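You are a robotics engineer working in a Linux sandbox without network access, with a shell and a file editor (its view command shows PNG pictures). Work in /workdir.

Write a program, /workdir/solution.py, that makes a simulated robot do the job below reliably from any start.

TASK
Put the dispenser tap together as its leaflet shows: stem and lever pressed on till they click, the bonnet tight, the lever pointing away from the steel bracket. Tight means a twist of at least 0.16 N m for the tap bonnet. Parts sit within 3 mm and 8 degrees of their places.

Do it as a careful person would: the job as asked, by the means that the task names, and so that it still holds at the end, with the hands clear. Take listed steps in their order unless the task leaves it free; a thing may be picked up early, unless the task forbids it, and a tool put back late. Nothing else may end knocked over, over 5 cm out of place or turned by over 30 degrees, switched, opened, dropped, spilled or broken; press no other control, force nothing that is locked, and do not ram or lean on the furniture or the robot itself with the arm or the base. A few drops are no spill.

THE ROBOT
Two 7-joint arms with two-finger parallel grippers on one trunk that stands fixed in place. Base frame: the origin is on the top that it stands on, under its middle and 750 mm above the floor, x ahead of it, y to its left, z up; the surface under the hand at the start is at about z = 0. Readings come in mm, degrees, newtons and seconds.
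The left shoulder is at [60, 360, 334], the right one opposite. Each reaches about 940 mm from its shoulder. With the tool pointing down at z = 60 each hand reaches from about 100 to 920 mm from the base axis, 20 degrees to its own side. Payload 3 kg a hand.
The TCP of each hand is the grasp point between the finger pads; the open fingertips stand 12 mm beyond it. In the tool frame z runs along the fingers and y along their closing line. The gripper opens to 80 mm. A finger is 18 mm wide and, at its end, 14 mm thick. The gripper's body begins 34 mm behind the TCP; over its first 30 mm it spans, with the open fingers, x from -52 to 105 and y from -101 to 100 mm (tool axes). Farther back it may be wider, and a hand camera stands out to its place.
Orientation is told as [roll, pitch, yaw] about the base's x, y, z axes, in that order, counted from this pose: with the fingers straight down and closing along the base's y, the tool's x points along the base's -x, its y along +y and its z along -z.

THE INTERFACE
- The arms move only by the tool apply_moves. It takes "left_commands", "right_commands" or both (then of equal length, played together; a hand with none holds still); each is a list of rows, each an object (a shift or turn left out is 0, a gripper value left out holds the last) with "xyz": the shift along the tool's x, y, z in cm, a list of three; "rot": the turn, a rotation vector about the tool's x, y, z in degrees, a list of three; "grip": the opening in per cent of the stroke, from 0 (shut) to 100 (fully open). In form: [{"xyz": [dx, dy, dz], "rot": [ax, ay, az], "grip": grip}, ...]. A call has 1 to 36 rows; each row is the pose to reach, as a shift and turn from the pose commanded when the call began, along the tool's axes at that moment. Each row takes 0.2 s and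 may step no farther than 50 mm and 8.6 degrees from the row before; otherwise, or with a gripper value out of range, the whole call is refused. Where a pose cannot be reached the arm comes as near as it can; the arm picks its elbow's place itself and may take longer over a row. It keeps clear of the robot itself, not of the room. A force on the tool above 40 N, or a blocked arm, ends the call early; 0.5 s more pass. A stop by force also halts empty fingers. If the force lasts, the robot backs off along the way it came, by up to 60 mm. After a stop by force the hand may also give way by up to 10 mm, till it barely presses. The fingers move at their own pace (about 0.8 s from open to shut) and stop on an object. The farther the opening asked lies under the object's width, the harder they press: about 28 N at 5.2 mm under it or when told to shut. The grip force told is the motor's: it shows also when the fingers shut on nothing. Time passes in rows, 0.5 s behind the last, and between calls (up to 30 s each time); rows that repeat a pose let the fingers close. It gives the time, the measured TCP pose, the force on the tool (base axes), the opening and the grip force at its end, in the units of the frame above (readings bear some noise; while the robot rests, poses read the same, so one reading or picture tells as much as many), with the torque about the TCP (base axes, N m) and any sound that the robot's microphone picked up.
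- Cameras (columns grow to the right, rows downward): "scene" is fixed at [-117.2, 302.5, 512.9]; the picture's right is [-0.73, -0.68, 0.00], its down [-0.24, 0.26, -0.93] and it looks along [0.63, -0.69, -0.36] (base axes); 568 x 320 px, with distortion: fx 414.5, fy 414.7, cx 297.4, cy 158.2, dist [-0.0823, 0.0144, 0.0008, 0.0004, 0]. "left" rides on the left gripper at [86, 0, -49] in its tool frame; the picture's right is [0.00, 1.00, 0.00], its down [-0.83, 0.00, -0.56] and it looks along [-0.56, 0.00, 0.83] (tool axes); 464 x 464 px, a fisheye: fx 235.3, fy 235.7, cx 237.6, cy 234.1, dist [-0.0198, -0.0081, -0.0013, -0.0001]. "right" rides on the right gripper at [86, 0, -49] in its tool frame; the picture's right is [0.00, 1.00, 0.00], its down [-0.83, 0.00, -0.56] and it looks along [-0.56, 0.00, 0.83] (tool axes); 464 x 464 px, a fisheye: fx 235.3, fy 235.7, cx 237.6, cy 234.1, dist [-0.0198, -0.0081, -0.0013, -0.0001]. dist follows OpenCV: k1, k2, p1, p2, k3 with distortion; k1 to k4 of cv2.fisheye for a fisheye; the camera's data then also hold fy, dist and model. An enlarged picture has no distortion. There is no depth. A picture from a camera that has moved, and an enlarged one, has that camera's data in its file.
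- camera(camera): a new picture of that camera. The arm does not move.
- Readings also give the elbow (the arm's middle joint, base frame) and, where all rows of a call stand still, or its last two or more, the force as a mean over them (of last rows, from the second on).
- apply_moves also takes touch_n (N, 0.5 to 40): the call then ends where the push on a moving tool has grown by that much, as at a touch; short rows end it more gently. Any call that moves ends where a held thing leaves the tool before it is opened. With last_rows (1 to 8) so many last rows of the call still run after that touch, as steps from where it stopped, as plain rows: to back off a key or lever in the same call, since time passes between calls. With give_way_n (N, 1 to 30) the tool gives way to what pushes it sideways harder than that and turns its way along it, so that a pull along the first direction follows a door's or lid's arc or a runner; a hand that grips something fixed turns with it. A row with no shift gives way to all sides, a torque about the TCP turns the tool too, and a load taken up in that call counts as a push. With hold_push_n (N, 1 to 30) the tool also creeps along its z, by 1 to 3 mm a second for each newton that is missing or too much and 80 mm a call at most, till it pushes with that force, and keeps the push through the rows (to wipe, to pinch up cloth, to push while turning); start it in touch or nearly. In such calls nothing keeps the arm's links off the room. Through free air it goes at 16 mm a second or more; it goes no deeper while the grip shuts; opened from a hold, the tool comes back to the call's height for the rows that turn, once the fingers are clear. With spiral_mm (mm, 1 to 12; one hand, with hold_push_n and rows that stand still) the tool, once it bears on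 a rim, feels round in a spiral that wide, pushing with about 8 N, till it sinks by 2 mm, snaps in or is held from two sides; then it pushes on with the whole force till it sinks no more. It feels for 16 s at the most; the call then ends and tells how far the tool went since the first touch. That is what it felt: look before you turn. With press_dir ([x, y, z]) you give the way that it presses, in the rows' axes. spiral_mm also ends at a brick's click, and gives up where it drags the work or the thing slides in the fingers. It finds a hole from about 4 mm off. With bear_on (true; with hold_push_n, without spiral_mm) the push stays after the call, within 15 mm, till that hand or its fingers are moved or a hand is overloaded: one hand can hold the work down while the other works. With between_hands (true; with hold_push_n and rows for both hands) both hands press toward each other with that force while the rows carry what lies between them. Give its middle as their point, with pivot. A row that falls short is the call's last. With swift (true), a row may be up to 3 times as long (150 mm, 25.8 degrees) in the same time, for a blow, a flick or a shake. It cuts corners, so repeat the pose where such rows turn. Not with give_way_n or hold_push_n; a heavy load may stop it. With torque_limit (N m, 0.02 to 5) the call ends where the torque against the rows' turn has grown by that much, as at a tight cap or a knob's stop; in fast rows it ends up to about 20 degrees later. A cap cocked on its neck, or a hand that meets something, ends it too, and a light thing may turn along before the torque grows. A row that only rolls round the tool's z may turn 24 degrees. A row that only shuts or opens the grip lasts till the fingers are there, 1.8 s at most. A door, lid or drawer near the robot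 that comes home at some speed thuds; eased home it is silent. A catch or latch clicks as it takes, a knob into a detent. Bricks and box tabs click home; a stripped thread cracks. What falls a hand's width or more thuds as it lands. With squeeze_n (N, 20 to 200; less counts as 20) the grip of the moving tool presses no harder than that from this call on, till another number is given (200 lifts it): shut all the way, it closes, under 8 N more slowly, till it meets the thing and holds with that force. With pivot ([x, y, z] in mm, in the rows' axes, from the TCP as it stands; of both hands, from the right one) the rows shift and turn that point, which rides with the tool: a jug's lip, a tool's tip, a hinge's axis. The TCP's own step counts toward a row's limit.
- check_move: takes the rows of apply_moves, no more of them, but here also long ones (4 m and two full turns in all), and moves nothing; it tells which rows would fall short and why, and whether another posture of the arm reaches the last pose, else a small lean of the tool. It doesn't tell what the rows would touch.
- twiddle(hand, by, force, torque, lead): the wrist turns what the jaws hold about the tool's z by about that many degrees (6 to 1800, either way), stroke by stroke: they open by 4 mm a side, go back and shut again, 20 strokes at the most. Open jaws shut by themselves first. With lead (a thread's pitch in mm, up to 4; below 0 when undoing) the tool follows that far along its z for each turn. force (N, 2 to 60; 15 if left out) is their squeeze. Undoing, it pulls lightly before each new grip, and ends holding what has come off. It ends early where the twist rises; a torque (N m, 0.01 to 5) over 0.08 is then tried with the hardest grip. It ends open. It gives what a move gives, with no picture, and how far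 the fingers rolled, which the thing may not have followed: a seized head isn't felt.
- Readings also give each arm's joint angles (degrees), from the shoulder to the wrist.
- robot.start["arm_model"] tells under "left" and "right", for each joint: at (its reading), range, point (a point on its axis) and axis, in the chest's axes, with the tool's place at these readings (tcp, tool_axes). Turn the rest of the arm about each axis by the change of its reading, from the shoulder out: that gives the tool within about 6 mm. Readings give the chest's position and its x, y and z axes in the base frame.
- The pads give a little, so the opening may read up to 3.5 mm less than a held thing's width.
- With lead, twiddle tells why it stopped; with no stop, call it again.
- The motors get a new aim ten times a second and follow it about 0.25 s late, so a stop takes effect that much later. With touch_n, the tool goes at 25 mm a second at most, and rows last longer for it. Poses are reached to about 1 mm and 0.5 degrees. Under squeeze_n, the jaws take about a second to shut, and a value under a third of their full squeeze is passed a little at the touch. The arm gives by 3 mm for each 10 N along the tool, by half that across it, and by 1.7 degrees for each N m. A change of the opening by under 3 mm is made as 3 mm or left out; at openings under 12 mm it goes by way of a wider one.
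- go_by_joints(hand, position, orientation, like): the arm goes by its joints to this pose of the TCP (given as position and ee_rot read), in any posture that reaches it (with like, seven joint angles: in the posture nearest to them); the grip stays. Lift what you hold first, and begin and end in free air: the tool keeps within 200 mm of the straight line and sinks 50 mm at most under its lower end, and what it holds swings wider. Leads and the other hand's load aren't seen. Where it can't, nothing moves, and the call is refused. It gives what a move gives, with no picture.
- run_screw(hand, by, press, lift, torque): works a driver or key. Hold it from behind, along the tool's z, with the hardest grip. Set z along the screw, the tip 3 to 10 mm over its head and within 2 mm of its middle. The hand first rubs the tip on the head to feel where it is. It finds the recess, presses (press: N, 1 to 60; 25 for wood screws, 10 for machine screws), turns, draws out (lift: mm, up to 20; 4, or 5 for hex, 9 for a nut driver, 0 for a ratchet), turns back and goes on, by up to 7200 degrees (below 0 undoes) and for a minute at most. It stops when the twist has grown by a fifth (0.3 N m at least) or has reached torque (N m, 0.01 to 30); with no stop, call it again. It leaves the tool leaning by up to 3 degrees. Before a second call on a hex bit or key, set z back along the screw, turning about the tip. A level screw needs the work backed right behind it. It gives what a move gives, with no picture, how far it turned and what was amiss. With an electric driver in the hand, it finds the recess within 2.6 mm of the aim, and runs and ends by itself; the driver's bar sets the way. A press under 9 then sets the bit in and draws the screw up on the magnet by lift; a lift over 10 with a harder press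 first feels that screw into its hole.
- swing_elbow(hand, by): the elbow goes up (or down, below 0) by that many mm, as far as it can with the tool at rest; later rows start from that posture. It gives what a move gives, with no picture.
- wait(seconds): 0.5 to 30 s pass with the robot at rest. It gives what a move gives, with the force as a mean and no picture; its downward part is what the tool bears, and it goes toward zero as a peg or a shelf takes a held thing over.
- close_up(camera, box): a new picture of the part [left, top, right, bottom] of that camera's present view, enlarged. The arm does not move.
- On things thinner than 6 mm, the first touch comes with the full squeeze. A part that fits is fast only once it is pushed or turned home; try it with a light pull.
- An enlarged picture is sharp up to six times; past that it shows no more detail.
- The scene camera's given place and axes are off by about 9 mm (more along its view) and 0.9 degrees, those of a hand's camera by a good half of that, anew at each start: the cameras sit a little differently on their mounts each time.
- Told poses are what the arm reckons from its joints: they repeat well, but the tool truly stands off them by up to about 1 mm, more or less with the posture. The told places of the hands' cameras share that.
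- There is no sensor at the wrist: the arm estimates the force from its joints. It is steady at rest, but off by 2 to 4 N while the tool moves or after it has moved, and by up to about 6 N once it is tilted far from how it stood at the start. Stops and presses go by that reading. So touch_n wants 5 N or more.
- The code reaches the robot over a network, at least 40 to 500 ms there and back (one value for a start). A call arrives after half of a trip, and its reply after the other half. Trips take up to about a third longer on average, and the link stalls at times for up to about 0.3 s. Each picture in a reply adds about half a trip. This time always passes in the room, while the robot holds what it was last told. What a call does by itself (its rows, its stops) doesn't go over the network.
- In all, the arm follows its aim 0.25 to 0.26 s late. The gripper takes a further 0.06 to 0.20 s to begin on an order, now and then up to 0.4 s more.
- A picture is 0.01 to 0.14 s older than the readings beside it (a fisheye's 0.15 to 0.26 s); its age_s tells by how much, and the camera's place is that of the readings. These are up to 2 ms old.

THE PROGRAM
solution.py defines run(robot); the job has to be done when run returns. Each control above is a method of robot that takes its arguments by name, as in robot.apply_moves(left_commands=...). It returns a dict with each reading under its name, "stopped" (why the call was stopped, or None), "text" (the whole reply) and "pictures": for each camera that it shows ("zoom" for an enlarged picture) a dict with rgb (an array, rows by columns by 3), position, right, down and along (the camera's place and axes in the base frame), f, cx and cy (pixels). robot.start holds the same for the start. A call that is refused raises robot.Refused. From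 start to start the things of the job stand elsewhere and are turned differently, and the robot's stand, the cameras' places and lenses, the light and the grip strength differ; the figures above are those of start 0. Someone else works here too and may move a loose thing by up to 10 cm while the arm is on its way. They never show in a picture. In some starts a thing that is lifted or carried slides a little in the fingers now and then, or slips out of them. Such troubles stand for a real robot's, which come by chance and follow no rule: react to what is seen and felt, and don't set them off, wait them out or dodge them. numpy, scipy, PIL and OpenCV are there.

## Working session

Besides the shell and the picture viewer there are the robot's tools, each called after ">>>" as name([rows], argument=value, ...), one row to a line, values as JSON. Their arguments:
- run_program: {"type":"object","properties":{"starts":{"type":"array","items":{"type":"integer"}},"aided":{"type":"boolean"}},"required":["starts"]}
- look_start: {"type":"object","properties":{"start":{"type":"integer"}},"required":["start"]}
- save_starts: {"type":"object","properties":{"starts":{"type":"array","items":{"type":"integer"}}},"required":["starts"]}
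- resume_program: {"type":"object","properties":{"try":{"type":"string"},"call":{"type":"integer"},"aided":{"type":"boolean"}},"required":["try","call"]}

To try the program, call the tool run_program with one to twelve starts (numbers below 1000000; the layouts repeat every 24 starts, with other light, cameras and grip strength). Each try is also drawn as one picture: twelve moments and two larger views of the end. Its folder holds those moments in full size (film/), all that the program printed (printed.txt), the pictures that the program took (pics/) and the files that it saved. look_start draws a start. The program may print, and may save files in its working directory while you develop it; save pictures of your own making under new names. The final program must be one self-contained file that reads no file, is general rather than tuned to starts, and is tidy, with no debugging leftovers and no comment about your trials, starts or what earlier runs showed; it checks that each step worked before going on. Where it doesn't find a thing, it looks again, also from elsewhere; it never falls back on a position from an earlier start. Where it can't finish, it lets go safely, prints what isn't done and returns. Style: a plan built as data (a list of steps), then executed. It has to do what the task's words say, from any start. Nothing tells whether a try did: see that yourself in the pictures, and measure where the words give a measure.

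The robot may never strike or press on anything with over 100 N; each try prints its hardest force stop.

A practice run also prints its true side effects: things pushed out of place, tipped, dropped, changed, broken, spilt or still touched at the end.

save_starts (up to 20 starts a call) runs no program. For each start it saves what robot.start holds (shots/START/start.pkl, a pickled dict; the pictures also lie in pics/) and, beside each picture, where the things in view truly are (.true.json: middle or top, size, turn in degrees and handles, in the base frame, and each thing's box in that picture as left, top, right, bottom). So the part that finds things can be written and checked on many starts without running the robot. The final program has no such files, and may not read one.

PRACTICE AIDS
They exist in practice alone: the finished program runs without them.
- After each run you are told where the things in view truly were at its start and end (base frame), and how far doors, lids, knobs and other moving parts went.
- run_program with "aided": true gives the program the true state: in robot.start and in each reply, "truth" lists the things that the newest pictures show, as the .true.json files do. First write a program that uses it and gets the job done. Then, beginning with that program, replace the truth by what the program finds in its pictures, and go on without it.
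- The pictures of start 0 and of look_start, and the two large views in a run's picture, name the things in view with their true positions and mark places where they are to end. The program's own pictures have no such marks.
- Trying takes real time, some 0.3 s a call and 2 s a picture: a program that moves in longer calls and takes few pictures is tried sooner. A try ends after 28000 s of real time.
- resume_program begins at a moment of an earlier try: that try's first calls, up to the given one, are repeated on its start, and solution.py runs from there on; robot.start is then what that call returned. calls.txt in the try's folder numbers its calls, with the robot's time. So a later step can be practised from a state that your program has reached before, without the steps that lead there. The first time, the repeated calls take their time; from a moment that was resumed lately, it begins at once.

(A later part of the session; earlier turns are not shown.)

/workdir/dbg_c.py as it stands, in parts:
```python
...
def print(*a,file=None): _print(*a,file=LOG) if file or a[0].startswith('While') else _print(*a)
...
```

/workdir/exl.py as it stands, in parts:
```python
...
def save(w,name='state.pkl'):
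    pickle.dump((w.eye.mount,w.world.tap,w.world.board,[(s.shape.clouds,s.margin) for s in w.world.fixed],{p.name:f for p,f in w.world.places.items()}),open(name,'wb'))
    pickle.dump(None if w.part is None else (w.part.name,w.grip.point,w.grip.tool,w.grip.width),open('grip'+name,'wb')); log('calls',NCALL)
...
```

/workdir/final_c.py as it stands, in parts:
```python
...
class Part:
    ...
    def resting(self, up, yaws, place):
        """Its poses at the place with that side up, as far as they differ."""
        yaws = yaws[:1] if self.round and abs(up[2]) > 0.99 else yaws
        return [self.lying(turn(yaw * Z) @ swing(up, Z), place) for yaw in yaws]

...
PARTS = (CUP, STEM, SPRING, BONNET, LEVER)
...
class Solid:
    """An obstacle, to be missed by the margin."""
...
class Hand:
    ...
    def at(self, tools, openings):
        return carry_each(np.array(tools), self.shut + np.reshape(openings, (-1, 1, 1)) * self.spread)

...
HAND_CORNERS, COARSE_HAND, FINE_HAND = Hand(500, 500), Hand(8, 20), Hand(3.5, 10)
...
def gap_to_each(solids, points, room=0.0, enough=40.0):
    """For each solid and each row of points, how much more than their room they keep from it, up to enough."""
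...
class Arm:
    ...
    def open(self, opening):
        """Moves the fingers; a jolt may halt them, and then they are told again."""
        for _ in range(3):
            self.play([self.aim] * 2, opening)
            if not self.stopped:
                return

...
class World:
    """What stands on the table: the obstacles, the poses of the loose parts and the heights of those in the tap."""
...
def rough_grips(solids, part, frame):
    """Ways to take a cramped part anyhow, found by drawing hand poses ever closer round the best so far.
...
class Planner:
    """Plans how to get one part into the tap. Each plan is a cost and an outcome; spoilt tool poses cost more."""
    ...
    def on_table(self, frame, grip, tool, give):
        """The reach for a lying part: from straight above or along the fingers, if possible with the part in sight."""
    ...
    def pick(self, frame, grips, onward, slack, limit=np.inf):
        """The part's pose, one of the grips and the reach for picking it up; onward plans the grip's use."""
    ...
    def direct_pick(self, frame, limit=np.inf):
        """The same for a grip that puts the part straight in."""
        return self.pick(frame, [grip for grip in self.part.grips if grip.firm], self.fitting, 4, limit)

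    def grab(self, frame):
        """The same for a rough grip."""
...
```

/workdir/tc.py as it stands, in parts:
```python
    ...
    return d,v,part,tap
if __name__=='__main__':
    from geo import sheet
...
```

```bash
cd /workdir && cat src/b_models.py; sed -n 365,430p runs/054_start190/calls.txt | cut -c1-170; cat t32.py
```

```text
# ---------------------------------------------------------------- the things of the job

def ring(radius, height, outward=1):
    """A hole's rim, drawn as a thin disc that stands just proud of the face around it."""
    return lathe((radius, height - 0.1 * outward), (radius, height + 0.05 * outward))


def paddle():
    a = np.radians(np.arange(0, 91, 15))
    outline = np.vstack([np.c_[34 + 5.9 * np.cos(a), s * (5 + 5.9 * np.sin(a))] for s in (1, -1)] + [(6, 7), (6, -7)])
    return np.array([(x, y, z) for x, y in outline for z in (13, 17.05)])


def along_x(points, height):
    return points[:, ::-1] + Z * height


RIM = 70.6
# The tap's frame: origin on the table under the bore, x toward the bracket's upright.
TAP = Shape(lathe((8, 37.3), (14, 43), (14, RIM)), ring(11.9, RIM), lathe((5.4, 17.6), (6.4, 37.4), sides=24),
            box((42.1, 44.9), (-29.8, 29.8), (0, 66)), box((-24.8, 44.9), (-29.8, 29.8), (0, 2.4)),
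            box((-11.7, 11.7), (-51.7, 51.7), (0, 2.39)), along_x(lathe((8, 5), (8, 42.1), sides=24), 50),
            along_x(lathe((13.9, 37), (13.9, 42.1)), 50),
            *[lathe((5, 2.4), (5, 3.3), sides=20) + y * Y for y in (-42, 42)], spacing=1.5)
TAP_BULK = (lathe((8, 17), (14, 43), (14, RIM), sides=16), box((42, 45), (-30, 30), (0, 66)),
            box((0, 42), (-8, 8), (42, 58)), box((37, 64), (-14, 14), (36, 64)), box((-25, 45), (-30, 30), (0, 2.5)),
            box((-12, 12), (-52, 52), (0, 2.5)), *[lathe((6, 0), (6, 5), sides=8) + y * Y for y in (-42, 42)])
NUT = Shape(along_x(lathe((15, 45), (15, 54), sides=16), 50), along_x(lathe((9, 54), (9, 64), sides=16), 50))
# What the body hides of a part that sits in its bore.
BORE = Shape(lathe((11.9, 37), (11.9, 65.5)))
BOARD_TOP = 14.0
PEGS = [lathe((4, BOARD_TOP), (4, 26), sides=16) + (x, y, 0) for x, y in ((51.4, -40), (32.5, -13.2), (50.8, 31.3))]
BOARD = Shape(box((-82.5, 82.5), (-60, 60), (0, BOARD_TOP)), ring(10.3, BOARD_TOP) + (-54.9, 29.9, 0),
              ring(3.7, BOARD_TOP) + (0.3, 29.9, 0), *PEGS, spacing=2.5)
# The leaflet's frame: origin in the middle of its front foot, x toward its back.
LEAFLET = Shape(np.vstack([box((0, 192), (-210, 210), [0]), box([96], (-210, 210), [265])]), spacing=6)
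LEAFLET_BULK = np.vstack([box((0, 192), (-210, 210), [0]), box((94, 98), (-210, 210), [265])])

# The kit next to this one, from the near right corner of its board: that board with its parts, its leaflet, the rest.
OTHER_KIT = (box((0, 178), (0, 600), (0, 140)), box((265, 600), (115, 600), (0, 280)),
             box((-40, 600), (230, 600), (0, 280)))


class Grip:
    """A way to hold a part: the point held and the tool's pose in the part's frame, the width held and a cost.

    give: how far short of that pose the fingers may stay. twists: how far askew they may close.
    firm: whether it can put the part in. In a rough one the part may sit anyhow: it only takes it to a roomier place.
    """

    def __init__(self, point, tool, width, cost=0.0, give=3, twists=(0,), firm=True, rough=False):
        self.point, self.tool, self.width, self.cost = np.array(point, float), tool, width, cost
        self.give, self.twists, self.firm, self.rough = give, twists, firm and not rough, rough

    def like(self, tool):
        """The same grip as it has truly come about."""
        return Grip(self.point, tool, self.width, give=self.give, firm=self.firm, rough=self.rough)


def grip_at(point, closing, pitch, depth, width, cost, aside=0, **options):
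    """A grip on a point that lies depth beyond the TCP and aside of it, the hand pitched about its closing line."""
    fingers = turn(pitch * closing) @ (-Z if abs(closing[2]) < 0.5 else X)
    axes = np.c_[np.cross(closing, fingers), closing, fingers]
    cost += abs(aside) / 2 + (pitch % 15 > 0)
    return Grip(point, pose(point - axes @ (aside, 0, depth), axes), width, cost, **options)


class Part:
    """A loose part. Its frame's z is its axis, pointing up when it sits in the tap.

    Heights of its origin in the tap: seat when it is home, landing where it first comes to rest, brink where it
    is about to enter, entered once it is surely in, and shelf where it stops if it misses a narrow hole.
    fall: how far above its landing it may be let go.
    rests: which way is up, in its own frame, as it lies on a table; handiest first.
    sure: the share of its edges that fits in a good sighting. sway: how far a picture may correct its slant.
    soft: how far under its width the fingers close, if they are not to shut hard.
    play: how far off the axis it may sit. coils: edges that show only close up. As they fit nearly anyhow,
    an unusual pose must then fit by far better.
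    """

    def __init__(self, name, solids, marks, heights, fall, rests, grips, sure, round_=True, sway=2.0, soft=None,
                 clicks=False, play=0.0, coils=(), shelf=None):
        self.name, self.fall, self.grips, self.sure, self.sway, self.play = name, fall, grips, sure, sway, play
        self.seat, self.landing, self.entered, self.brink, self.shelf = *heights, shelf
        self.rests, self.round, self.soft, self.clicks = [unit(up) for up in rests], round_, soft, clicks
        self.shape, self.doubt = Shape(*solids, *marks, *coils, spacing=0.8, fine=len(coils)), 0.2 if coils else 0.08
        self.crisp = soft is None and not coils
        self.bulk = [cloud if len(cloud) % 40 else cloud[::2] for cloud in solids]
        self.skin = skin(2, *self.bulk)
        self.middle = (self.shape.points.min(0) + self.shape.points.max(0)) / 2
        self.top = self.shape.points[:, 2].max()
        self.radius = np.linalg.norm(self.shape.points - self.middle, axis=1).max()

    def lying(self, axes, place):
        """Its pose with those axes, its middle over the place and its lowest point level with it."""
        x, y, _ = place - axes @ self.middle
        return pose((x, y, place[2] - (self.shape.points @ axes[2]).min()), axes)

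    def resting(self, up, yaws, place):
        """Its poses at the place with that side up, as far as they differ."""
        yaws = yaws[:1] if self.round and abs(up[2]) > 0.99 else yaws
        return [self.lying(turn(yaw * Z) @ swing(up, Z), place) for yaw in yaws]

    def squeezed(self, axis, opening):
        """Its shape between the fingers, which close along that axis of its own; a soft part bulges across that."""
        if self.soft is None:
            return self.shape
        share = np.clip(opening / np.ptp(self.shape.points @ axis), 0.3, 1)
        stretch = share * np.outer(axis, axis) + share ** -0.15 * (np.eye(3) - np.outer(axis, axis))
        return Shape(*[self.middle + (cloud - self.middle) @ stretch for cloud in self.shape.clouds], spacing=0.8)

    def unspun(self, frame, like):
        """The same pose to this part, but turned about its axis as the other one is."""
        return pose(frame[:3, 3], swing(like[:3, 2], frame[:3, 2]) @ like[:3, :3]) if self.round else frame


def leaning(degrees):
    return turn(-degrees * Y) @ Z


PITCHES = range(-175, 181, 5)
ASKEW = (0, -10, 10, -20, 20, -30, 30, -40, 40)


def pitch_cost(pitch):
    """Grips from above are best; from below, those that lean far, as they can turn the part over."""
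    return abs(pitch) / 10 + max(abs(pitch) - 135, 0) / 3


def round_grips(height, depth, width, cost=0, give=5):
    return [grip_at(height * Z, Y, pitch, depth, width, cost + pitch_cost(pitch), aside, give=give)
            for pitch in PITCHES for aside in (0, -5, 5)]


def stem_grips():
    return [grip_at(height * Z, Y, pitch, 7.5, 7, cost + abs(abs(pitch) - 85) / 8, twists=ASKEW)
            for height, cost in ((27, 0), (31, 1.5), (36, 4)) for pitch in PITCHES]


def lever_grips():
    """By the hub, where the paddle leaves the pads ten degrees of play; or end to end, to roll it right side up."""
    places = [((0, 0, 10), heading(90 + by), 17.9, abs(by) / 6, dict(give=8, twists={0, by, 2 * by, 3 * by}))
              for by in (0, -10, 10)] + [((15.5, 0, 14), X, 48.9, 5, dict(give=5, firm=False))]
    return [grip_at(np.array(point), side * closing, pitch, 6, width, cost + pitch_cost(pitch), aside, **options)
            for point, closing, width, cost, options in places
            for side in (1, -1) for pitch in PITCHES for aside in (0, -5, 5) if abs(pitch) < 110 or closing is X]


CUP = Part("seal cup", [lathe((5.8, 0), (9.9, 5.8), (9.9, 20))], [ring(4.8, 20)],
           heights=(46, 46, 69.3, RIM), fall=20, rests=[Z, X, -Z],
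           grips=round_grips(17, 7, 19.8, give=3) + round_grips(9, 7, 19.8, 2), sure=0.65, sway=1, soft=5)
STEM = Part("stem", [lathe((2.55, 0), (3.5, 1.22), (3.5, 8.8), sides=24), lathe((7.48, 8.83), (7.48, 10.9)),
                     lathe((3.5, 10.93), (3.5, 37.8), (2.55, 39.04), sides=24)], [],
            heights=(57.2, 58, 62, RIM), shelf=66, fall=0, rests=[leaning(98.4)],
            grips=stem_grips(), sure=0.52, clicks=True)
SPRING = Part("spring", [lathe((6, 0), (6.5, 0.7), (6.5, 11.4))], [ring(5.35, 11.4), ring(5.35, 0, -1)],
              heights=(68, 68, 90, 96), fall=12, rests=[Z, X],
              grips=round_grips(7.5, 7, 13.6), sure=0.55, sway=0.2, play=1.6,
              coils=[lathe((6.4, z - 0.1), (6.55, z), (6.4, z + 0.1)) for z in (3, 5.7, 8.4)])
BONNET = Part("bonnet", [lathe((18, 0), (18, 13.1), (11.5, 20.8))], [ring(3.9, 20.8), ring(14.3, 0, -1)],
              heights=(63.3, 67.8, 73, 96), fall=3, rests=[Z, X, -Z],
              grips=round_grips(8, 5, 36), sure=0.6)
LEVER = Part("lever", [lathe((8.95, 0), (8.95, 17.1), (8, 18.1)), paddle()], [ring(4, 0, -1)],
             heights=(84.2, 85.3, 90, 96), shelf=96, fall=2, rests=[leaning(22), Y, -Y, -Z],
             grips=lever_grips(), sure=0.6, round_=False, clicks=True)
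PARTS = (CUP, STEM, SPRING, BONNET, LEVER)
365 539.4 s go_by_joints
366 541.3 s go_by_joints
367 541.5 s camera
368 541.8 s close_up
369 542.1 s close_up
370 542.4 s close_up
371 542.6 s close_up
372 542.9 s close_up
373 543.2 s close_up
374 545.3 s go_by_joints
375 546.8 s go_by_joints
376 547.0 s camera
377 547.3 s close_up
378 547.5 s close_up
379 547.9 s close_up
380 548.2 s close_up
381 548.4 s close_up
382 548.8 s close_up
383 571.4 s apply_moves
384 573.1 s go_by_joints
385 574.8 s go_by_joints
386 575.0 s camera
387 575.3 s close_up
388 575.7 s close_up
389 576.0 s close_up
390 576.3 s close_up
391 576.7 s close_up
392 577.0 s close_up
393 579.1 s go_by_joints
394 579.3 s camera
395 579.6 s close_up
396 579.8 s close_up
397 580.2 s close_up
398 580.5 s close_up
399 580.8 s close_up
400 581.1 s close_up
401 583.1 s go_by_joints
402 584.7 s go_by_joints
403 584.8 s camera
404 585.1 s close_up
405 585.4 s close_up
406 585.9 s close_up
407 586.2 s close_up
408 586.5 s close_up
409 586.8 s close_up
410 604.6 s apply_moves
411 605.8 s go_by_joints
412 607.8 s go_by_joints
413 609.7 s go_by_joints
414 611.6 s go_by_joints
415 611.8 s camera
416 612.1 s close_up
417 612.4 s close_up
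418 612.7 s close_up
419 613.0 s close_up
420 613.3 s close_up
421 613.6 s close_up
422 615.8 s go_by_joints
423 617.6 s go_by_joints
424 617.9 s camera
425 618.1 s close_up
426 618.4 s close_up
427 618.7 s close_up
428 619.0 s close_up
429 619.3 s close_up
430 619.6 s close_up
# offline: cycles till a fallen part can be fitted
import sys,glob,pickle,time,re,numpy as np
import importlib.util
spec=importlib.util.spec_from_file_location('S',sys.argv[1]); S=importlib.util.module_from_spec(spec); spec.loader.exec_module(S)
np.set_printoptions(suppress=True,precision=0,linewidth=200)
N={p.name:p for p in S.PARTS}; part=N[sys.argv[2]]
states={}
for d in sorted(glob.glob('runs/0[34][0189]_start*')):
    if int(d[5:8])<38: continue
    st=int(d.split('start')[1]); fs=sorted(glob.glob(d+'/state*.pkl'),key=lambda f:int(f.split('state')[-1][:-4]))
    for f in fs:
        s=pickle.load(open(f,'rb'))
        if s['tap'] is not None and len(s['seated'])==S.PARTS.index(part): states[st%24]=s; break
for case in map(int,sys.argv[3].split(',')):
    rng=np.random.default_rng(case); lay=sorted(states)[case%len(states)]; d=states[lay]
    if case==0: d=pickle.load(open('s149.pkl','rb'))
    W=S.World(); W.tap,W.board=d['tap'],d['board']; W.fixed=[S.Solid(c,margin=m) for c,m in d['fixed']]
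    W.places={N[k]:f for k,f in d['places'].items() if N[k] is not part}; W.seated={N[k]:h for k,h in d['seated'].items()}
    q=np.array([0,17,17,150,140,-19,0.])
    while True:
        rank=rng.integers(min(1,len(part.rests)-1),len(part.rests))
        frame=part.resting(part.rests[rank],[rng.uniform(0,360)],(rng.uniform(220,480),W.tap[1,3]+rng.uniform(-280,130),0))[0]
        if S.gap(W.solids()[1:],S.carry(frame,part.skin)[None],enough=30)[0]>6: break
    if case==0: frame=part.resting(-S.Y,[-51.6],(279,-97,0))[0]
    out=[]; t0=time.process_time(); spoilt=[]
    for k in range(7):
        W.places[part]=frame
        if hasattr(W,'taken_from'): W.taken_from[part].append(frame)
        out.append('r%d %s az%.0f'%(S.nearest_rest(part,frame)[0],S.carry(frame,part.middle)[:2],S.yaw_of(frame[:3,2])))
        c,plan=S.Planner(W,part,q,spoilt).best_pick(frame)
        if plan is None: out.append('NOPICK'); break
        same,grip,reach=plan; del W.places[part]; q=reach.joints
        grip=grip.like(S.inverse(same)@S.pivoted(reach.goal,S.carry(same,grip.point),S.swing(reach.goal[:3,1],(same@grip.tool)[:3,1])))
        P=S.Planner(W,part,q,spoilt); cost,fit=P.fitting(grip)
        oc,other=S.NOTHING if cost<S.FAIR+S.REGRIP else P.setting_down(grip)
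        if not(fit is None or oc<cost): out.append('FIT'); break
        other=other or P.putting_back(grip,reach.goal[2,:3])[1]
        if other is None: out.append('NOLAY'); break
        out.append('(%s%.0f)'%('g' if grip.rough else '',c)); q=other.joints
        frame=S.settled(part,other.goal@S.inverse(grip.tool))
    print(case,'L%d'%lay,' '.join(out),'%.0fs'%(time.process_time()-t0),flush=True)
```

```bash
cd /workdir && cat src/g_arm.py src/h_eye.py; ls runs/054_start190/pics | grep png | sed -n '60,130p' | tr '\n' ' '
```

```text
# ---------------------------------------------------------------- moving the arm

DOWN = np.diag([-1.0, 1, -1])


def tool_axes(roll, pitch, yaw):
    return Rotation.from_euler("xyz", [roll, pitch, yaw], degrees=True).as_matrix() @ DOWN


class Arm:
    """The right arm: its latest readings, the pose that it was last told and its moves."""

    def __init__(self, robot):
        self.robot, self.clicks = robot, 0
        self.note(robot.start)

    def note(self, reply, aim=None):
        self.tool = pose(reply["right_position"], tool_axes(*reply["right_ee_rot"]))
        self.joints = np.array(reply["right_joint angles"])
        self.force, self.torque = np.array(reply["right_wrist_force"]), np.array(reply["right_torque"])
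        self.opening, self.squeeze = reply["right_opening"], reply["right_grip_force"]
        self.stopped = reply["stopped"]
        self.clicks += any("snap" in line or "click" in line for line in reply["text"].splitlines() if "heard" in line)
        short = "out of reach" in reply["text"]
        self.aim = self.tool if aim is None or self.stopped or short else aim
        if short:
            raise Failed("the arm cannot get there")

    def play(self, tools, opening=None, **options):
        steps = [inverse(self.aim) @ tool for tool in tools]
        grip = {} if opening is None else {"grip": float(np.clip(opening / 0.8, 0, 100))}
        rows = [{"xyz": (s[:3, 3] / 10).tolist(), "rot": turn_of(s[:3, :3]).tolist(), **grip} for s in steps]
        self.note(self.robot.apply_moves(right_commands=rows, **options), tools[-1])

    def open(self, opening):
        """Moves the fingers; a jolt may halt them, and then they are told again."""
        for _ in range(3):
            self.play([self.aim] * 2, opening)
            if not self.stopped:
                return

    def move(self, goal, step=8.0, turn_step=5.0, **options):
        """Goes straight to the pose, step mm to a row."""
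        step = max(step, np.linalg.norm(goal[:3, 3] - self.aim[:3, 3]) / 32)
        self.play(between(self.aim, goal, step, turn_step) + [goal], **options)

    def approach(self, goal, shares=(0.5, 0.8, 1)):
        """Goes gently to the pose in legs, each making up for the lag of the last; False if it meets something."""
        start = self.tool
        for share in shares:
            tool = nudged(start, share * difference(start, goal))
            for _ in range(2):
                self.move(nudged(tool, np.clip(difference(self.tool, self.aim), -1.5, 1.5)), 3, touch_n=7)
                if not self.stopped:
                    break
            else:
                return False
        return True

    def sink(self, depth, limit, step):
        """Goes down in short steps, yielding sideways, till it is that deep, pushes with that force or hears a click.

        Gives the push at the end.
        """
        free, floor, clicks = self.force, self.tool[2, 3] - depth, self.clicks
        for _ in range(int((depth + limit / 3) / step) + 2):
            push, left = self.force - free, self.tool[2, 3] - floor
            if push[2] > limit or left < 0.3 or self.clicks > clicks:
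                break
            aside = 0.1 * unit(push * (1, 1, 0)) * max(np.linalg.norm(push[:2]) - 2.5, 0)
            self.move(shifted(self.aim, aside - Z * min(step, left + 0.3)))
            if self.stopped:
                break
        return self.force[2] - free[2]

    def relax(self):
        self.move(self.tool)

    def take_posture(self, joints, halvings=3):
        """Goes by the joints; where the robot finds no way, in shorter legs, and the shortest of them straight."""
        tool = tool_at(joints)
        orientation = Rotation.from_matrix(tool[:3, :3] @ DOWN).as_euler("xyz", degrees=True)
        try:
            self.note(self.robot.go_by_joints(hand="right", position=tool[:3, 3].tolist(),
                                              orientation=orientation.tolist(), like=joints.tolist()), tool)
        except self.robot.Refused:
            if halvings:
                for leg in ((self.joints + joints) / 2, joints):
                    self.take_posture(leg, halvings - 1)
            else:
                self.move(tool, 12)
        if self.stopped:
            raise Failed("the arm was stopped on its way")
        if abs(link_frames(self.joints) - link_frames(joints))[:, :3, 3].max() > 90:
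            raise Failed("the arm took another posture than it should")


# ---------------------------------------------------------------- the hand's camera

class Pads:
    """The edges of the finger pads that the camera sees, as a model in the tool's frame."""

    LINES = np.array([((6.73, 2.04, 11.05), (7.2, 8.54, 10.84)), ((-8.82, 1.01, -5.55), (-8.71, 7.01, -5.75)),
                      ((8.89, 9.48, -5), (8.77, 9.49, 8)), ((7.51, 8.05, -6.11), (-7.5, 8.08, -6.11)),
                      ((-8.71, 0.06, -5.5), (-8.6, 0, -1.01))])

    def seen(self, view, frame):
        runs = (self.LINES[:, 1] - self.LINES[:, 0]).repeat(10, axis=0)
        points = np.linspace(self.LINES[:, 0], self.LINES[:, 1], 10, axis=1).reshape(-1, 3) + Y * view.opening / 2
        points, runs = (np.vstack([a, a * (1, -1, 1)]) for a in (points, runs))
        shown = view.frames(carry(frame, points))
        return points[shown], unit(runs[shown]), np.linalg.norm(runs[shown], axis=1) / 9


def aimed(place, target, yaw):
    """The tool's pose that has the camera at the place, looking at the target, its picture's foot toward yaw."""
    along = unit(np.subtract(target, place))
    right = unit(np.cross(heading(yaw), along))
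    return pose(place, np.c_[right, np.cross(along, right), along]) @ inverse(MOUNT)


class Eye:
    """Takes pictures with the right hand's camera and keeps the estimate of how it is mounted."""

    def __init__(self, robot, arm):
        self.robot, self.arm, self.mount = robot, arm, MOUNT
        self.lens = View(robot.start["pictures"]["right"], np.eye(4), 80, np.eye(4))

    def view(self, picture):
        axes = np.c_[picture["right"], picture["down"], picture["along"]] @ MOUNT[:3, :3].T
        tool = pose(self.arm.tool[:3, 3], Rotation.from_matrix(axes).as_matrix())
        return View(picture, tool, self.arm.opening, self.mount)

    def wide(self):
        return self.view(self.robot.camera(camera="right")["pictures"]["right"])

    def patch(self, middle, half):
        """An enlarged picture of a square of sight lines, given by their slopes to the camera's axis."""
        corners = box(middle[0] + half * np.array([-1, 1]), middle[1] + half * np.array([-1, 1]), [1])
        u, v = self.lens.project(corners).T.reshape(2, 2, 2)
        edge = len(self.lens.rgb) - 1
        left, top = np.clip([u[0].max(), v[:, 0].max()], 0, edge - 24)
        right, bottom = np.clip([u[1].min(), v[:, 1].min()], [left + 24, top + 24], edge)
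        reply = self.robot.close_up(camera="right", box=[int(round(a)) for a in (left, top, right, bottom)])
        return self.view(reply["pictures"]["zoom"])

    def close(self, points, border):
        """An enlarged picture of the points, with a border of so many mm."""
        points = carry(inverse(self.arm.tool @ self.mount), points)
        depth = np.maximum(points[:, 2:], 20)
        slopes = np.clip(points[:, :2] / depth, -1.3, 1.3)
        low, high = (slopes - border / depth).min(0), (slopes + border / depth).max(0)
        return self.patch((low + high) / 2, max((high - low).max() / 2, 0.17))

    def place_by_pads(self, views):
        """Finds where the camera sits from pictures of the fingers; gives the share of their edges that fits."""
        local = [View(view.picture, np.eye(4), view.opening, MOUNT) for view in views]
        sight = unit(-MOUNT[:3, 3])
        sideways = grid(9, 0.9) @ np.array([Y, np.cross(sight, Y), sight])
        found = search(Pads(), local, [pose(sight * d) for d in range(-21, 22, 2)], sideways, 0.9, 4)
        frame, support = max((fit(Pads(), local, f, springs(20, 20, 20, 0.01, 0.01, 0.01), [2, 1.2, 0.8, 0.5, 0.4])
                              for f in found), key=lambda result: result[1])
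        self.mount = inverse(frame) @ MOUNT
        return support
157_zoom.png 159_zoom.png 165_zoom.png 179_right.png 180_zoom.png 181_zoom.png 182_zoom.png 183_zoom.png 184_zoom.png 185_zoom.png 187_right.png 188_zoom.png 189_zoom.png 190_zoom.png 191_zoom.png 192_zoom.png 193_zoom.png 196_right.png 197_zoom.png 198_zoom.png 200_zoom.png 201_zoom.png 202_zoom.png 203_zoom.png 211_zoom.png 213_zoom.png 228_right.png 229_zoom.png 230_zoom.png 231_zoom.png 232_zoom.png 233_zoom.png 234_zoom.png 237_right.png 238_zoom.png 239_zoom.png 240_zoom.png 241_zoom.png 242_zoom.png 243_zoom.png 247_right.png 248_zoom.png 249_zoom.png 250_zoom.png 251_zoom.png 252_zoom.png 253_zoom.png 264_zoom.png 266_zoom.png 272_zoom.png 277_zoom.png 286_right.png 287_zoom.png 288_zoom.png 289_zoom.png 290_zoom.png 291_zoom.png 292_zoom.png 294_right.png 295_zoom.png 296_zoom.png 297_zoom.png 298_zoom.png 299_zoom.png 300_zoom.png 304_right.png 305_zoom.png 306_zoom.png 307_zoom.png 308_zoom.png 309_zoom.png 
```

```bash
cd /workdir && cat > t40.py <<'EOF'
import sys,glob,pickle,time,numpy as np
import importlib.util
def load(path):
    spec=importlib.util.spec_from_file_location('S',path); S=importlib.util.module_from_spec(spec); spec.loader.exec_module(S); return S
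np.set_printoptions(suppress=True,precision=1,linewidth=200)
def states(S,part):
    out={}
    for d in sorted(glob.glob('runs/0[345]*_start*')):
        if int(d[5:8])<38: continue
        st=int(d.split('start')[1]); fs=sorted(glob.glob(d+'/state*.pkl'),key=lambda f:int(f.split('state')[-1][:-4]))
        for f in fs:
            s=pickle.load(open(f,'rb'))
            if s['tap'] is not None and len(s['seated'])==S.PARTS.index(part): out[st%24]=s; break
    return out
def world(S,d,part):
    N={p.name:p for p in S.PARTS}
    W=S.World(); W.tap,W.board=d['tap'],d['board']; W.fixed=[S.Solid(c,margin=m) for c,m in d['fixed']]
    W.places={N[k]:f for k,f in d['places'].items() if N[k] is not part}; W.seated={N[k]:h for k,h in d['seated'].items()}
    return W
if __name__=='__main__':
    S=load('final_c.py'); st=states(S,S.SPRING); print(sorted(st))
    for k in sorted(st):
        d=st[k]; W=world(S,d,S.SPRING); w=W.fixed[1].shape.points; l=W.fixed[2].shape.points
        top=w[(w[:,2]==0)]; top=top[np.argsort(-top[:,1])[:2]]
        y=lambda x: np.interp(x,*top[np.argsort(top[:,0])][:,:2].T)
        print(k,'tap',W.tap[:2,3],'wall y at 300,473: %.0f %.0f'%(y(300),y(473)),'leaflet foot',l[l[:,2]<2][:,:2].round().tolist(),'spring',d['places'].get('spring',np.eye(4))[:3,3])
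EOF
python3 t40.py
```

```text
[0, 1, 2, 3, 4, 5, 6, 7, 8, 9, 10, 11, 12, 13, 14, 15, 16, 17, 18, 19, 20, 21, 22, 23]
0 tap [ 338.2 -313.7] wall y at 300,473: -645 -646 leaflet foot [[546.0, -600.0], [540.0, -180.0], [738.0, -598.0], [732.0, -178.0]] spring [ 496.8 -465.1    0.1]
1 tap [ 338. -315.] wall y at 300,473: -647 -648 leaflet foot [[552.0, -583.0], [478.0, -170.0], [741.0, -550.0], [666.0, -136.0]] spring [ 411.5 -393.4    0.1]
2 tap [ 286.8 -364.4] wall y at 300,473: -693 -693 leaflet foot [[496.0, -619.0], [447.0, -202.0], [686.0, -597.0], [637.0, -180.0]] spring [ 276.1 -516.1   14. ]
3 tap [ 338.1 -314.5] wall y at 300,473: -646 -648 leaflet foot [[543.0, -626.0], [515.0, -207.0], [735.0, -613.0], [707.0, -194.0]] spring [ 455.1 -337.3    0.1]
4 tap [ 337.7 -215.4] wall y at 300,473: -548 -550 leaflet foot [[509.0, -414.0], [497.0, 6.0], [701.0, -408.0], [689.0, 12.0]] spring [ 324.4 -398.5   14. ]
5 tap [ 337.5 -213.9] wall y at 300,473: -548 -549 leaflet foot [[512.0, -517.0], [511.0, -97.0], [704.0, -516.0], [703.0, -96.0]] spring [ 404.6 -395.8   14.1]
6 tap [ 338.4 -414.5] wall y at 300,473: -745 -746 leaflet foot [[496.0, -667.0], [551.0, -251.0], [686.0, -693.0], [741.0, -276.0]] spring [ 308.  -507.6    0.1]
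7 tap [ 338.1 -214.8] wall y at 300,473: -550 -552 leaflet foot [[479.0, -418.0], [553.0, -4.0], [668.0, -452.0], [742.0, -38.0]] spring [ 440.5 -434.2    0.1]
8 tap [ 338.2 -315.5] wall y at 300,473: -647 -648 leaflet foot [[554.0, -612.0], [550.0, -192.0], [746.0, -610.0], [742.0, -190.0]] spring [ 514.9 -416.9    0. ]
9 tap [ 338.4 -414.3] wall y at 300,473: -748 -748 leaflet foot [[535.0, -662.0], [548.0, -243.0], [727.0, -669.0], [740.0, -249.0]] spring [ 268.5 -532.    14.1]
10 tap [ 338.3 -214.4] wall y at 300,473: -546 -548 leaflet foot [[515.0, -461.0], [459.0, -45.0], [705.0, -436.0], [649.0, -19.0]] spring [ 318.9 -339.9   14. ]
11 tap [ 337.8 -314.6] wall y at 300,473: -644 -644 leaflet foot [[545.0, -584.0], [511.0, -165.0], [736.0, -568.0], [702.0, -150.0]] spring [ 222.5 -574.2   14. ]
12 tap [ 338.1 -214.7] wall y at 300,473: -547 -549 leaflet foot [[536.0, -516.0], [547.0, -96.0], [728.0, -521.0], [739.0, -101.0]] spring [ 231.  -213.8    0. ]
13 tap [ 338.1 -215. ] wall y at 300,473: -548 -550 leaflet foot [[487.0, -492.0], [517.0, -73.0], [679.0, -506.0], [709.0, -87.0]] spring [ 300.  -515.8    0.1]
14 tap [ 337.4 -214.9] wall y at 300,473: -547 -548 leaflet foot [[515.0, -530.0], [514.0, -110.0], [707.0, -529.0], [706.0, -109.0]] spring [ 262.9 -251.7    0.1]
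15 tap [ 338.2 -214.4] wall y at 300,473: -547 -548 leaflet foot [[544.0, -471.0], [523.0, -52.0], [735.0, -462.0], [715.0, -43.0]] spring [ 453.  -231.8    0.1]
16 tap [ 337.6 -213.9] wall y at 300,473: -545 -547 leaflet foot [[531.0, -509.0], [510.0, -89.0], [722.0, -500.0], [702.0, -80.0]] spring [ 448.6 -449.7    0.1]
17 tap [ 338.6 -215.5] wall y at 300,473: -545 -547 leaflet foot [[531.0, -452.0], [527.0, -32.0], [723.0, -450.0], [719.0, -30.0]] spring [ 480.  -283.7    0. ]
18 tap [ 337.6 -214.7] wall y at 300,473: -548 -550 leaflet foot [[514.0, -442.0], [500.0, -22.0], [706.0, -436.0], [692.0, -16.0]] spring [ 453.1 -306.6    0. ]
19 tap [ 288.  -314.8] wall y at 300,473: -646 -646 leaflet foot [[471.0, -600.0], [476.0, -180.0], [663.0, -602.0], [668.0, -182.0]] spring [ 362.3 -506.8   14.1]
20 tap [ 338.5 -214.8] wall y at 300,473: -546 -549 leaflet foot [[478.0, -410.0], [547.0, 4.0], [667.0, -442.0], [737.0, -28.0]] spring [ 417.3 -272.8    0.1]
21 tap [ 338.1 -214.9] wall y at 300,473: -548 -549 leaflet foot [[523.0, -504.0], [481.0, -87.0], [714.0, -485.0], [672.0, -68.0]] spring [ 449.4 -207.8    0. ]
22 tap [ 338.  -315.3] wall y at 300,473: -648 -650 leaflet foot [[496.0, -555.0], [467.0, -136.0], [688.0, -542.0], [659.0, -123.0]] spring [ 419.  -614.6    0.1]
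23 tap [ 338.2 -215.7] wall y at 300,473: -547 -549 leaflet foot [[460.0, -480.0], [433.0, -61.0], [651.0, -468.0], [625.0, -49.0]] spring [ 402.9 -360.8   14. ]
```

```bash
cd /workdir && python3 - <<'EOF'
from PIL import Image
import glob
fs=['runs/054_start190/pics/'+f for f in ['784_right.png','785_zoom.png','786_zoom.png','787_zoom.png','788_zoom.png','789_zoom.png','790_zoom.png','800_zoom.png']]
im=Image.new('RGB',(464*4,464*2))
for i,f in enumerate(fs): im.paste(Image.open(f).resize((464,464)),(464*(i%4),464*(i//4)))
im.save('v/m2.png')
EOF
```

```text
(no output)
```

View /workdir/v/m2.png

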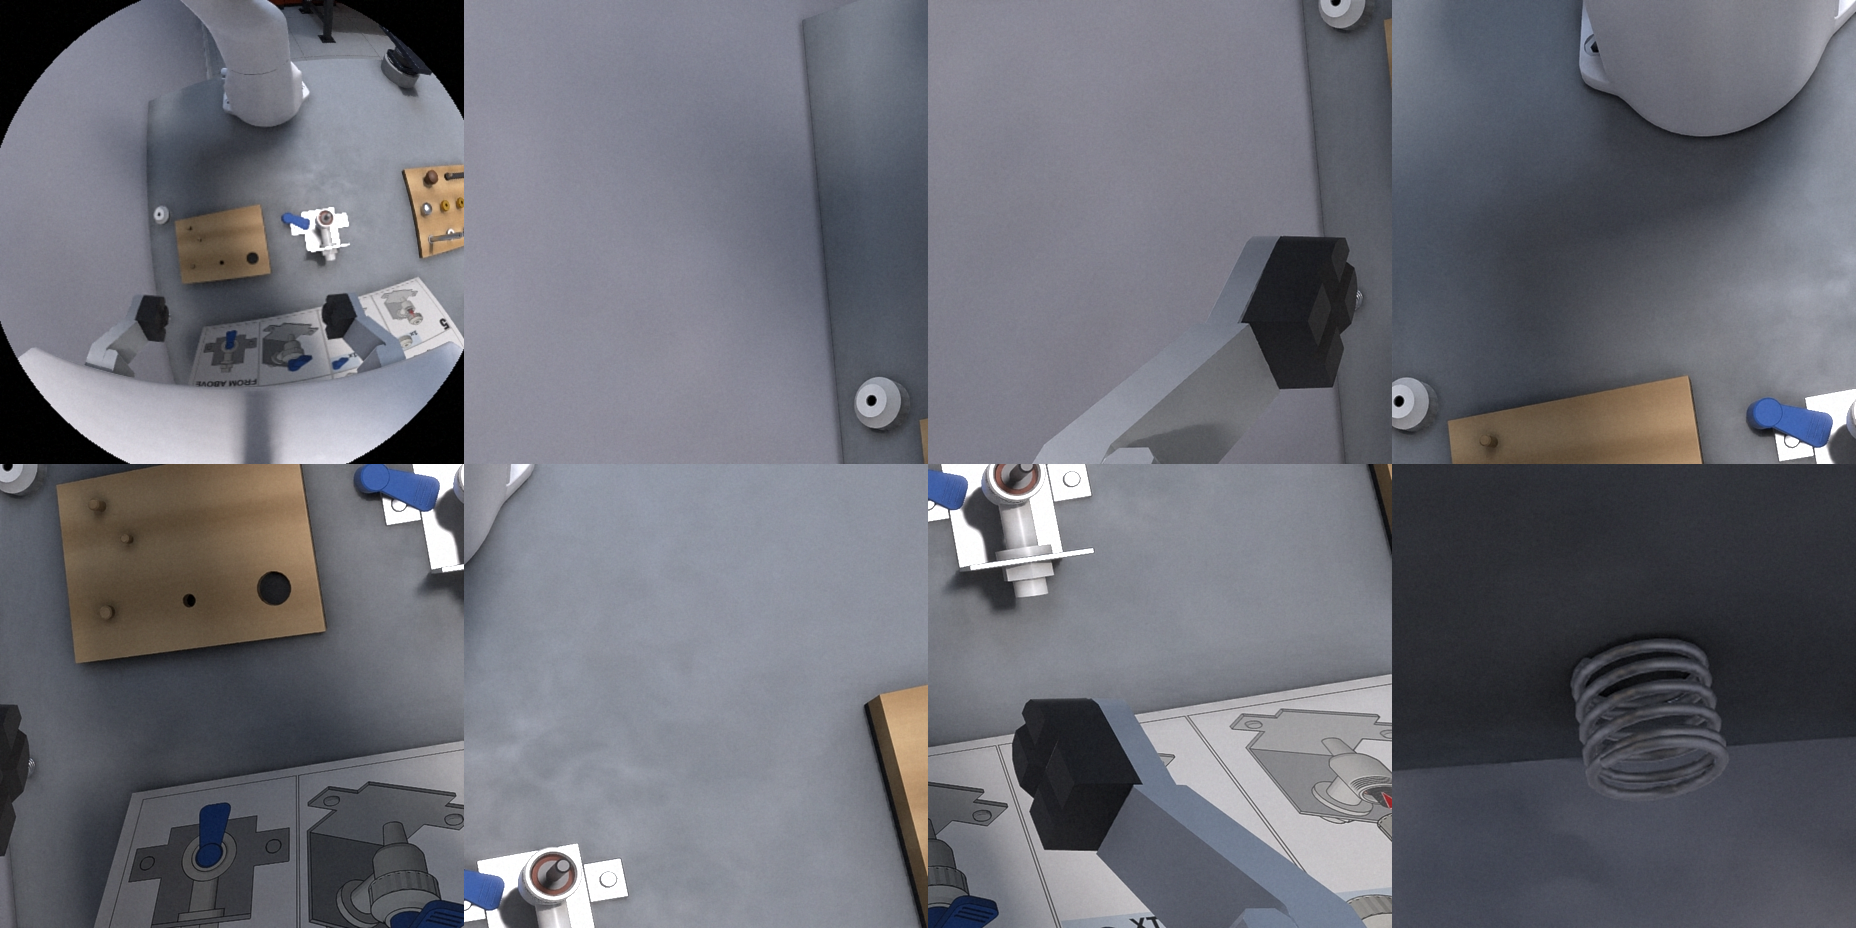

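```bash
cd /workdir && ls runs/054_start190/pics | grep png | sort -n | tail -5; tail -5 runs/054_start190/calls.txt; cat > t41.py <<'EOF'
from t40 import *
S=load(sys.argv[1]); st=states(S,S.SPRING); part=S.SPRING
W=world(S,st[22],part); q=np.array([0,17,17,150,140,-19,0.])
for x,y in ((473,-627),(473,-624),(470,-630),(476,-630),(450,-630),(490,-620)):
    frame=part.resting(S.Z,[0],(x,y,0))[0]; W.places[part]=frame
    P=S.Planner(W,part,q,[]); t=time.time()
    a=P.direct_pick(frame); b=P.pick(frame,part.grips,P.setting_down,22); c=P.grab(frame)
    print(x,y,a[0],b[0],c[0],time.time()-t)
    for r in (a,b,c):
        if r[1]: print('   ',r[1][2].goal[:3,:].round(2).tolist(),r[1][2].joints)
EOF
python3 t41.py final_c.py
```

```text
787_zoom.png
788_zoom.png
789_zoom.png
790_zoom.png
800_zoom.png
750 1113.2 s go_by_joints
751 1115.1 s go_by_joints
752 1116.5 s go_by_joints
753 1118.2 s go_by_joints
754 1120.1 s go_by_joints
473 -627 inf inf 60.67677457359404 10.329741477966309
    [[0.08, 1.0, -0.0, 442.63], [0.9, -0.07, -0.43, -615.7], [-0.43, 0.03, -0.9, 16.64]] [ 33.9  37.3 -49.  147.7  40.7   3.   46.3]
473 -624 inf inf 51.234381168574146 10.55577826499939
    [[0.06, 1.0, -0.01, 442.78], [0.88, -0.06, -0.47, -619.17], [-0.47, 0.02, -0.88, 17.09]] [ 30.2  34.3 -53.6 150.4  -6.   -0.5  83.6]
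470 -630 inf inf 51.992156069993726 10.452428102493286
    [[0.07, 1.0, -0.01, 439.47], [0.86, -0.07, -0.51, -621.77], [-0.51, 0.03, -0.86, 17.7]] [ 34.1  37.6 -55.6 150.9  -2.1  -1.4  83.3]
476 -630 inf inf inf 11.212899208068848
450 -630 inf inf 43.172759285316886 11.831435441970825
    [[0.1, 0.99, -0.06, 429.75], [0.83, -0.12, -0.55, -622.75], [-0.55, 0.0, -0.83, 18.2]] [ 37.1  39.3 -59.  151.   -9.9   1.4  93.2]
490 -620 inf inf inf 13.175876140594482
```

```bash
cd /workdir && cat > t42.py <<'EOF'
from t40 import *
S=load(sys.argv[1]); st=states(S,S.SPRING); part=S.SPRING
W=world(S,st[22],part); q=np.array([0,17,17,150,140,-19,0.])
for x,y in ((473,-627),(476,-630),(490,-620)):
    frame=part.resting(S.Z,[0],(x,y,0))[0]; W.places[part]=frame
    P=S.Planner(W,part,q,[]); t=time.time()
    print(x,y)
    for c,(grip,tool) in S.rough_grips(P.solids,part,frame):
        r=P.on_table(frame,grip,tool,grip.give)
        g=S.gap_to_each(P.solids,S.FINE_HAND.at([tool],[30]),S.FINE_HAND.room,20)[:,0]
        print('  %.1f'%c,tool[:3,3],'z',tool[:3,2].round(2).tolist(),'y',tool[:3,1].round(2).tolist(),r[0],g[:3])
EOF
python3 t42.py final_c.py; cat src/a_core.py | head -120
```

```text
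473 -627
  9.3 [ 444.1 -614.3   18.3] z [-0.08, -0.42, -0.9] y [0.97, -0.24, 0.03] inf [ 3.1  1.4 -3.1]
  11.5 [ 445.4 -612.9   16.8] z [-0.07, -0.39, -0.92] y [0.97, -0.24, 0.03] inf [ 1.5  0.9 -2.4]
  18.9 [ 442.6 -615.7   16.3] z [-0.0, -0.43, -0.9] y [1.0, -0.07, 0.03] 7.780687216806548 [0.9 1.5 2.4]
  19.5 [ 444.9 -613.    16.6] z [-0.08, -0.38, -0.92] y [0.96, -0.27, 0.03] inf [ 1.4 -0.1 -1.3]
  22.2 [ 451.7 -613.7   15.7] z [-0.05, -0.39, -0.92] y [0.98, -0.2, 0.03] inf [ 0.3  0.  -4.7]
  26.8 [ 443.8 -627.2   15.8] z [0.01, -0.55, -0.84] y [1.0, -0.02, 0.02] inf [ 0.7 -0.3 -1.4]
  26.9 [ 444.4 -622.7   16. ] z [0.01, -0.52, -0.85] y [1.0, -0.05, 0.05] inf [ 0.2  1.9 -1.2]
  51.8 [ 460.7 -616.8   16.6] z [0.09, -0.41, -0.91] y [0.99, -0.07, 0.13] inf [-1.7 -0.4 -1.3]
476 -630
  19.8 [ 445.5 -618.7   16.4] z [0.0, -0.45, -0.89] y [1.0, -0.03, 0.02] inf [1.5 0.4 0. ]
  21.3 [ 447.1 -625.1   17.9] z [0.03, -0.53, -0.85] y [1.0, -0.04, 0.06] inf [ 1.8 -0.2  0.1]
  22.1 [ 447.9 -616.2   16.8] z [-0.06, -0.42, -0.9] y [0.98, -0.22, 0.04] inf [ 1.3 -0.2 -4.3]
  29.2 [ 449.  -619.    15.7] z [0.02, -0.43, -0.9] y [1.0, -0.02, 0.04] inf [ 0.2 -0.7 -0.1]
  30.2 [ 446.9 -618.5   15.6] z [-0.06, -0.45, -0.89] y [0.97, -0.22, 0.04] inf [-0.1 -1.  -3.8]
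  30.5 [ 445.3 -621.1   13.7] z [0.0, -0.46, -0.89] y [1.0, -0.01, 0.01] inf [-0.9 -0.6 -0.7]
  33.3 [ 451.  -628.8   17.4] z [0.06, -0.55, -0.83] y [1.0, -0.01, 0.08] inf [ 0.7 -1.4 -0.8]
  38.9 [ 447.7 -622.6   16.4] z [0.02, -0.48, -0.88] y [0.99, -0.1, 0.07] inf [-0.2 -2.  -1.3]
  48.1 [ 466.5 -622.    16.8] z [0.14, -0.46, -0.88] y [0.99, 0.01, 0.15] inf [-2.  -1.9 -1.5]
  49.4 [ 448.3 -618.2   12.6] z [-0.05, -0.4, -0.91] y [0.99, -0.12, -0.01] inf [-2.  -3.4 -4.3]
490 -620
  17.9 [ 461.4 -605.9   17. ] z [-0.01, -0.28, -0.96] y [0.98, -0.19, 0.05] inf [ 1.5  0.5 -2.7]
  23.0 [ 461.8 -607.6   17. ] z [0.0, -0.29, -0.96] y [0.98, -0.18, 0.06] inf [ 1.2 -0.3 -2.2]
  24.0 [ 460.9 -610.4   17.7] z [-0.0, -0.34, -0.94] y [0.98, -0.2, 0.07] inf [ 1.4 -0.1 -3.4]
  32.7 [ 465.  -611.2   16.4] z [0.03, -0.33, -0.95] y [0.99, -0.13, 0.07] inf [ 0.1 -1.2 -5.5]
  36.2 [ 461.2 -612.3   17. ] z [-0.0, -0.34, -0.94] y [0.98, -0.17, 0.06] inf [ 0.9 -1.8 -3.1]
  37.9 [ 461.6 -611.    18.9] z [-0.01, -0.32, -0.95] y [0.99, -0.14, 0.04] inf [ 3.6 -1.7 -4.1]
  46.5 [ 462.1 -612.3   14.3] z [-0.0, -0.32, -0.95] y [0.98, -0.18, 0.06] inf [-1.7 -2.8 -3.1]
  48.7 [ 474.3 -610.6   17.5] z [0.03, -0.27, -0.96] y [1.0, -0.08, 0.05] inf [ 1.8 -3.4 -6. ]
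  55.9 [ 460.7 -612.4   16.5] z [-0.04, -0.31, -0.95] y [0.99, -0.1, -0.01] inf [ 2.  -3.2 -7.6]
  56.5 [ 486.3 -617.2   17.9] z [0.29, -0.38, -0.88] y [0.96, 0.07, 0.28] inf [-4.4 -3.3 -3.1]
"""Assembles the dispenser tap: seal cup, stem, spring, bonnet, lever.

Lengths are mm, angles degrees, poses 4x4 matrices in the robot's base frame.
"""
import functools
import itertools

import cv2
import numpy as np
from scipy import ndimage
from scipy.spatial import ConvexHull
from scipy.spatial.transform import Rotation

X, Y, Z = np.eye(3)


class Failed(Exception):
    """A step did not work out."""


def first(items):
    return items[0]


def last(items):
    return items[-1]


# ---------------------------------------------------------------- geometry

def unit(v):
    v = np.asarray(v, float)
    return v / np.maximum(np.linalg.norm(v, axis=-1, keepdims=True), 1e-12)


def turn(vector):
    return Rotation.from_rotvec(np.asarray(vector, float), degrees=True).as_matrix()


def turn_of(matrix):
    return Rotation.from_matrix(matrix).as_rotvec(degrees=True)


def pose(place=(0, 0, 0), axes=np.eye(3)):
    out = np.eye(4)
    out[:3, :3], out[:3, 3] = axes, place
    return out


def inverse(frame):
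    return pose(-frame[:3, :3].T @ frame[:3, 3], frame[:3, :3].T)


def carry(frame, points):
    return np.asarray(points, float) @ frame[:3, :3].T + frame[:3, 3]


def carry_each(frames, points):
    return points @ frames[:, :3, :3].transpose(0, 2, 1) + frames[:, None, :3, 3]


def shifted(frame, by):
    return pose(frame[:3, 3] + by, frame[:3, :3])


def nudged(frame, step):
    """The pose shifted by step[:3] and turned by step[3:] about its own origin (outer axes)."""
    return pose(frame[:3, 3] + step[:3], turn(step[3:]) @ frame[:3, :3])


def pivoted(frame, point, axes):
    """The pose turned about a point."""
    return pose(point, axes) @ shifted(frame, -np.asarray(point))


def spun(frame, degrees):
    """The pose turned about its own z."""
    return frame @ pose(axes=turn(degrees * Z))


def difference(start, goal):
    """The step by which one pose is nudged into the other."""
    return np.r_[goal[:3, 3] - start[:3, 3], turn_of(goal[:3, :3] @ start[:3, :3].T)]


def angle(a, b):
    return float(np.degrees(np.arccos(np.clip(unit(a) @ unit(b), -1, 1))))


def swing(a, b):
    """The smallest turn that takes direction a to direction b."""
    axis = np.cross(a, b)
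    if np.linalg.norm(axis) < 1e-9:
        axis = np.cross(a, X if abs(unit(a)[0]) < 0.9 else Y)
    return turn(unit(axis) * angle(a, b))


def heading(yaw):
    return np.array([np.cos(np.radians(yaw)), np.sin(np.radians(yaw)), 0.0])


def yaw_of(v):
    return float(np.degrees(np.arctan2(v[1], v[0])))


def wrap(degrees):
    return (degrees + 180) % 360 - 180


def box(xs, ys, zs):
    return np.array(list(itertools.product(xs, ys, zs)), float)


def lathe(*profile, sides=40):
    """Points of a round body about z, from (radius, height) pairs."""
    a = np.arange(sides) * 2 * np.pi / sides
    return np.vstack([np.c_[r * np.cos(a), r * np.sin(a), np.full(sides, z)] for r, z in profile])


def skin(spacing, *clouds):
```

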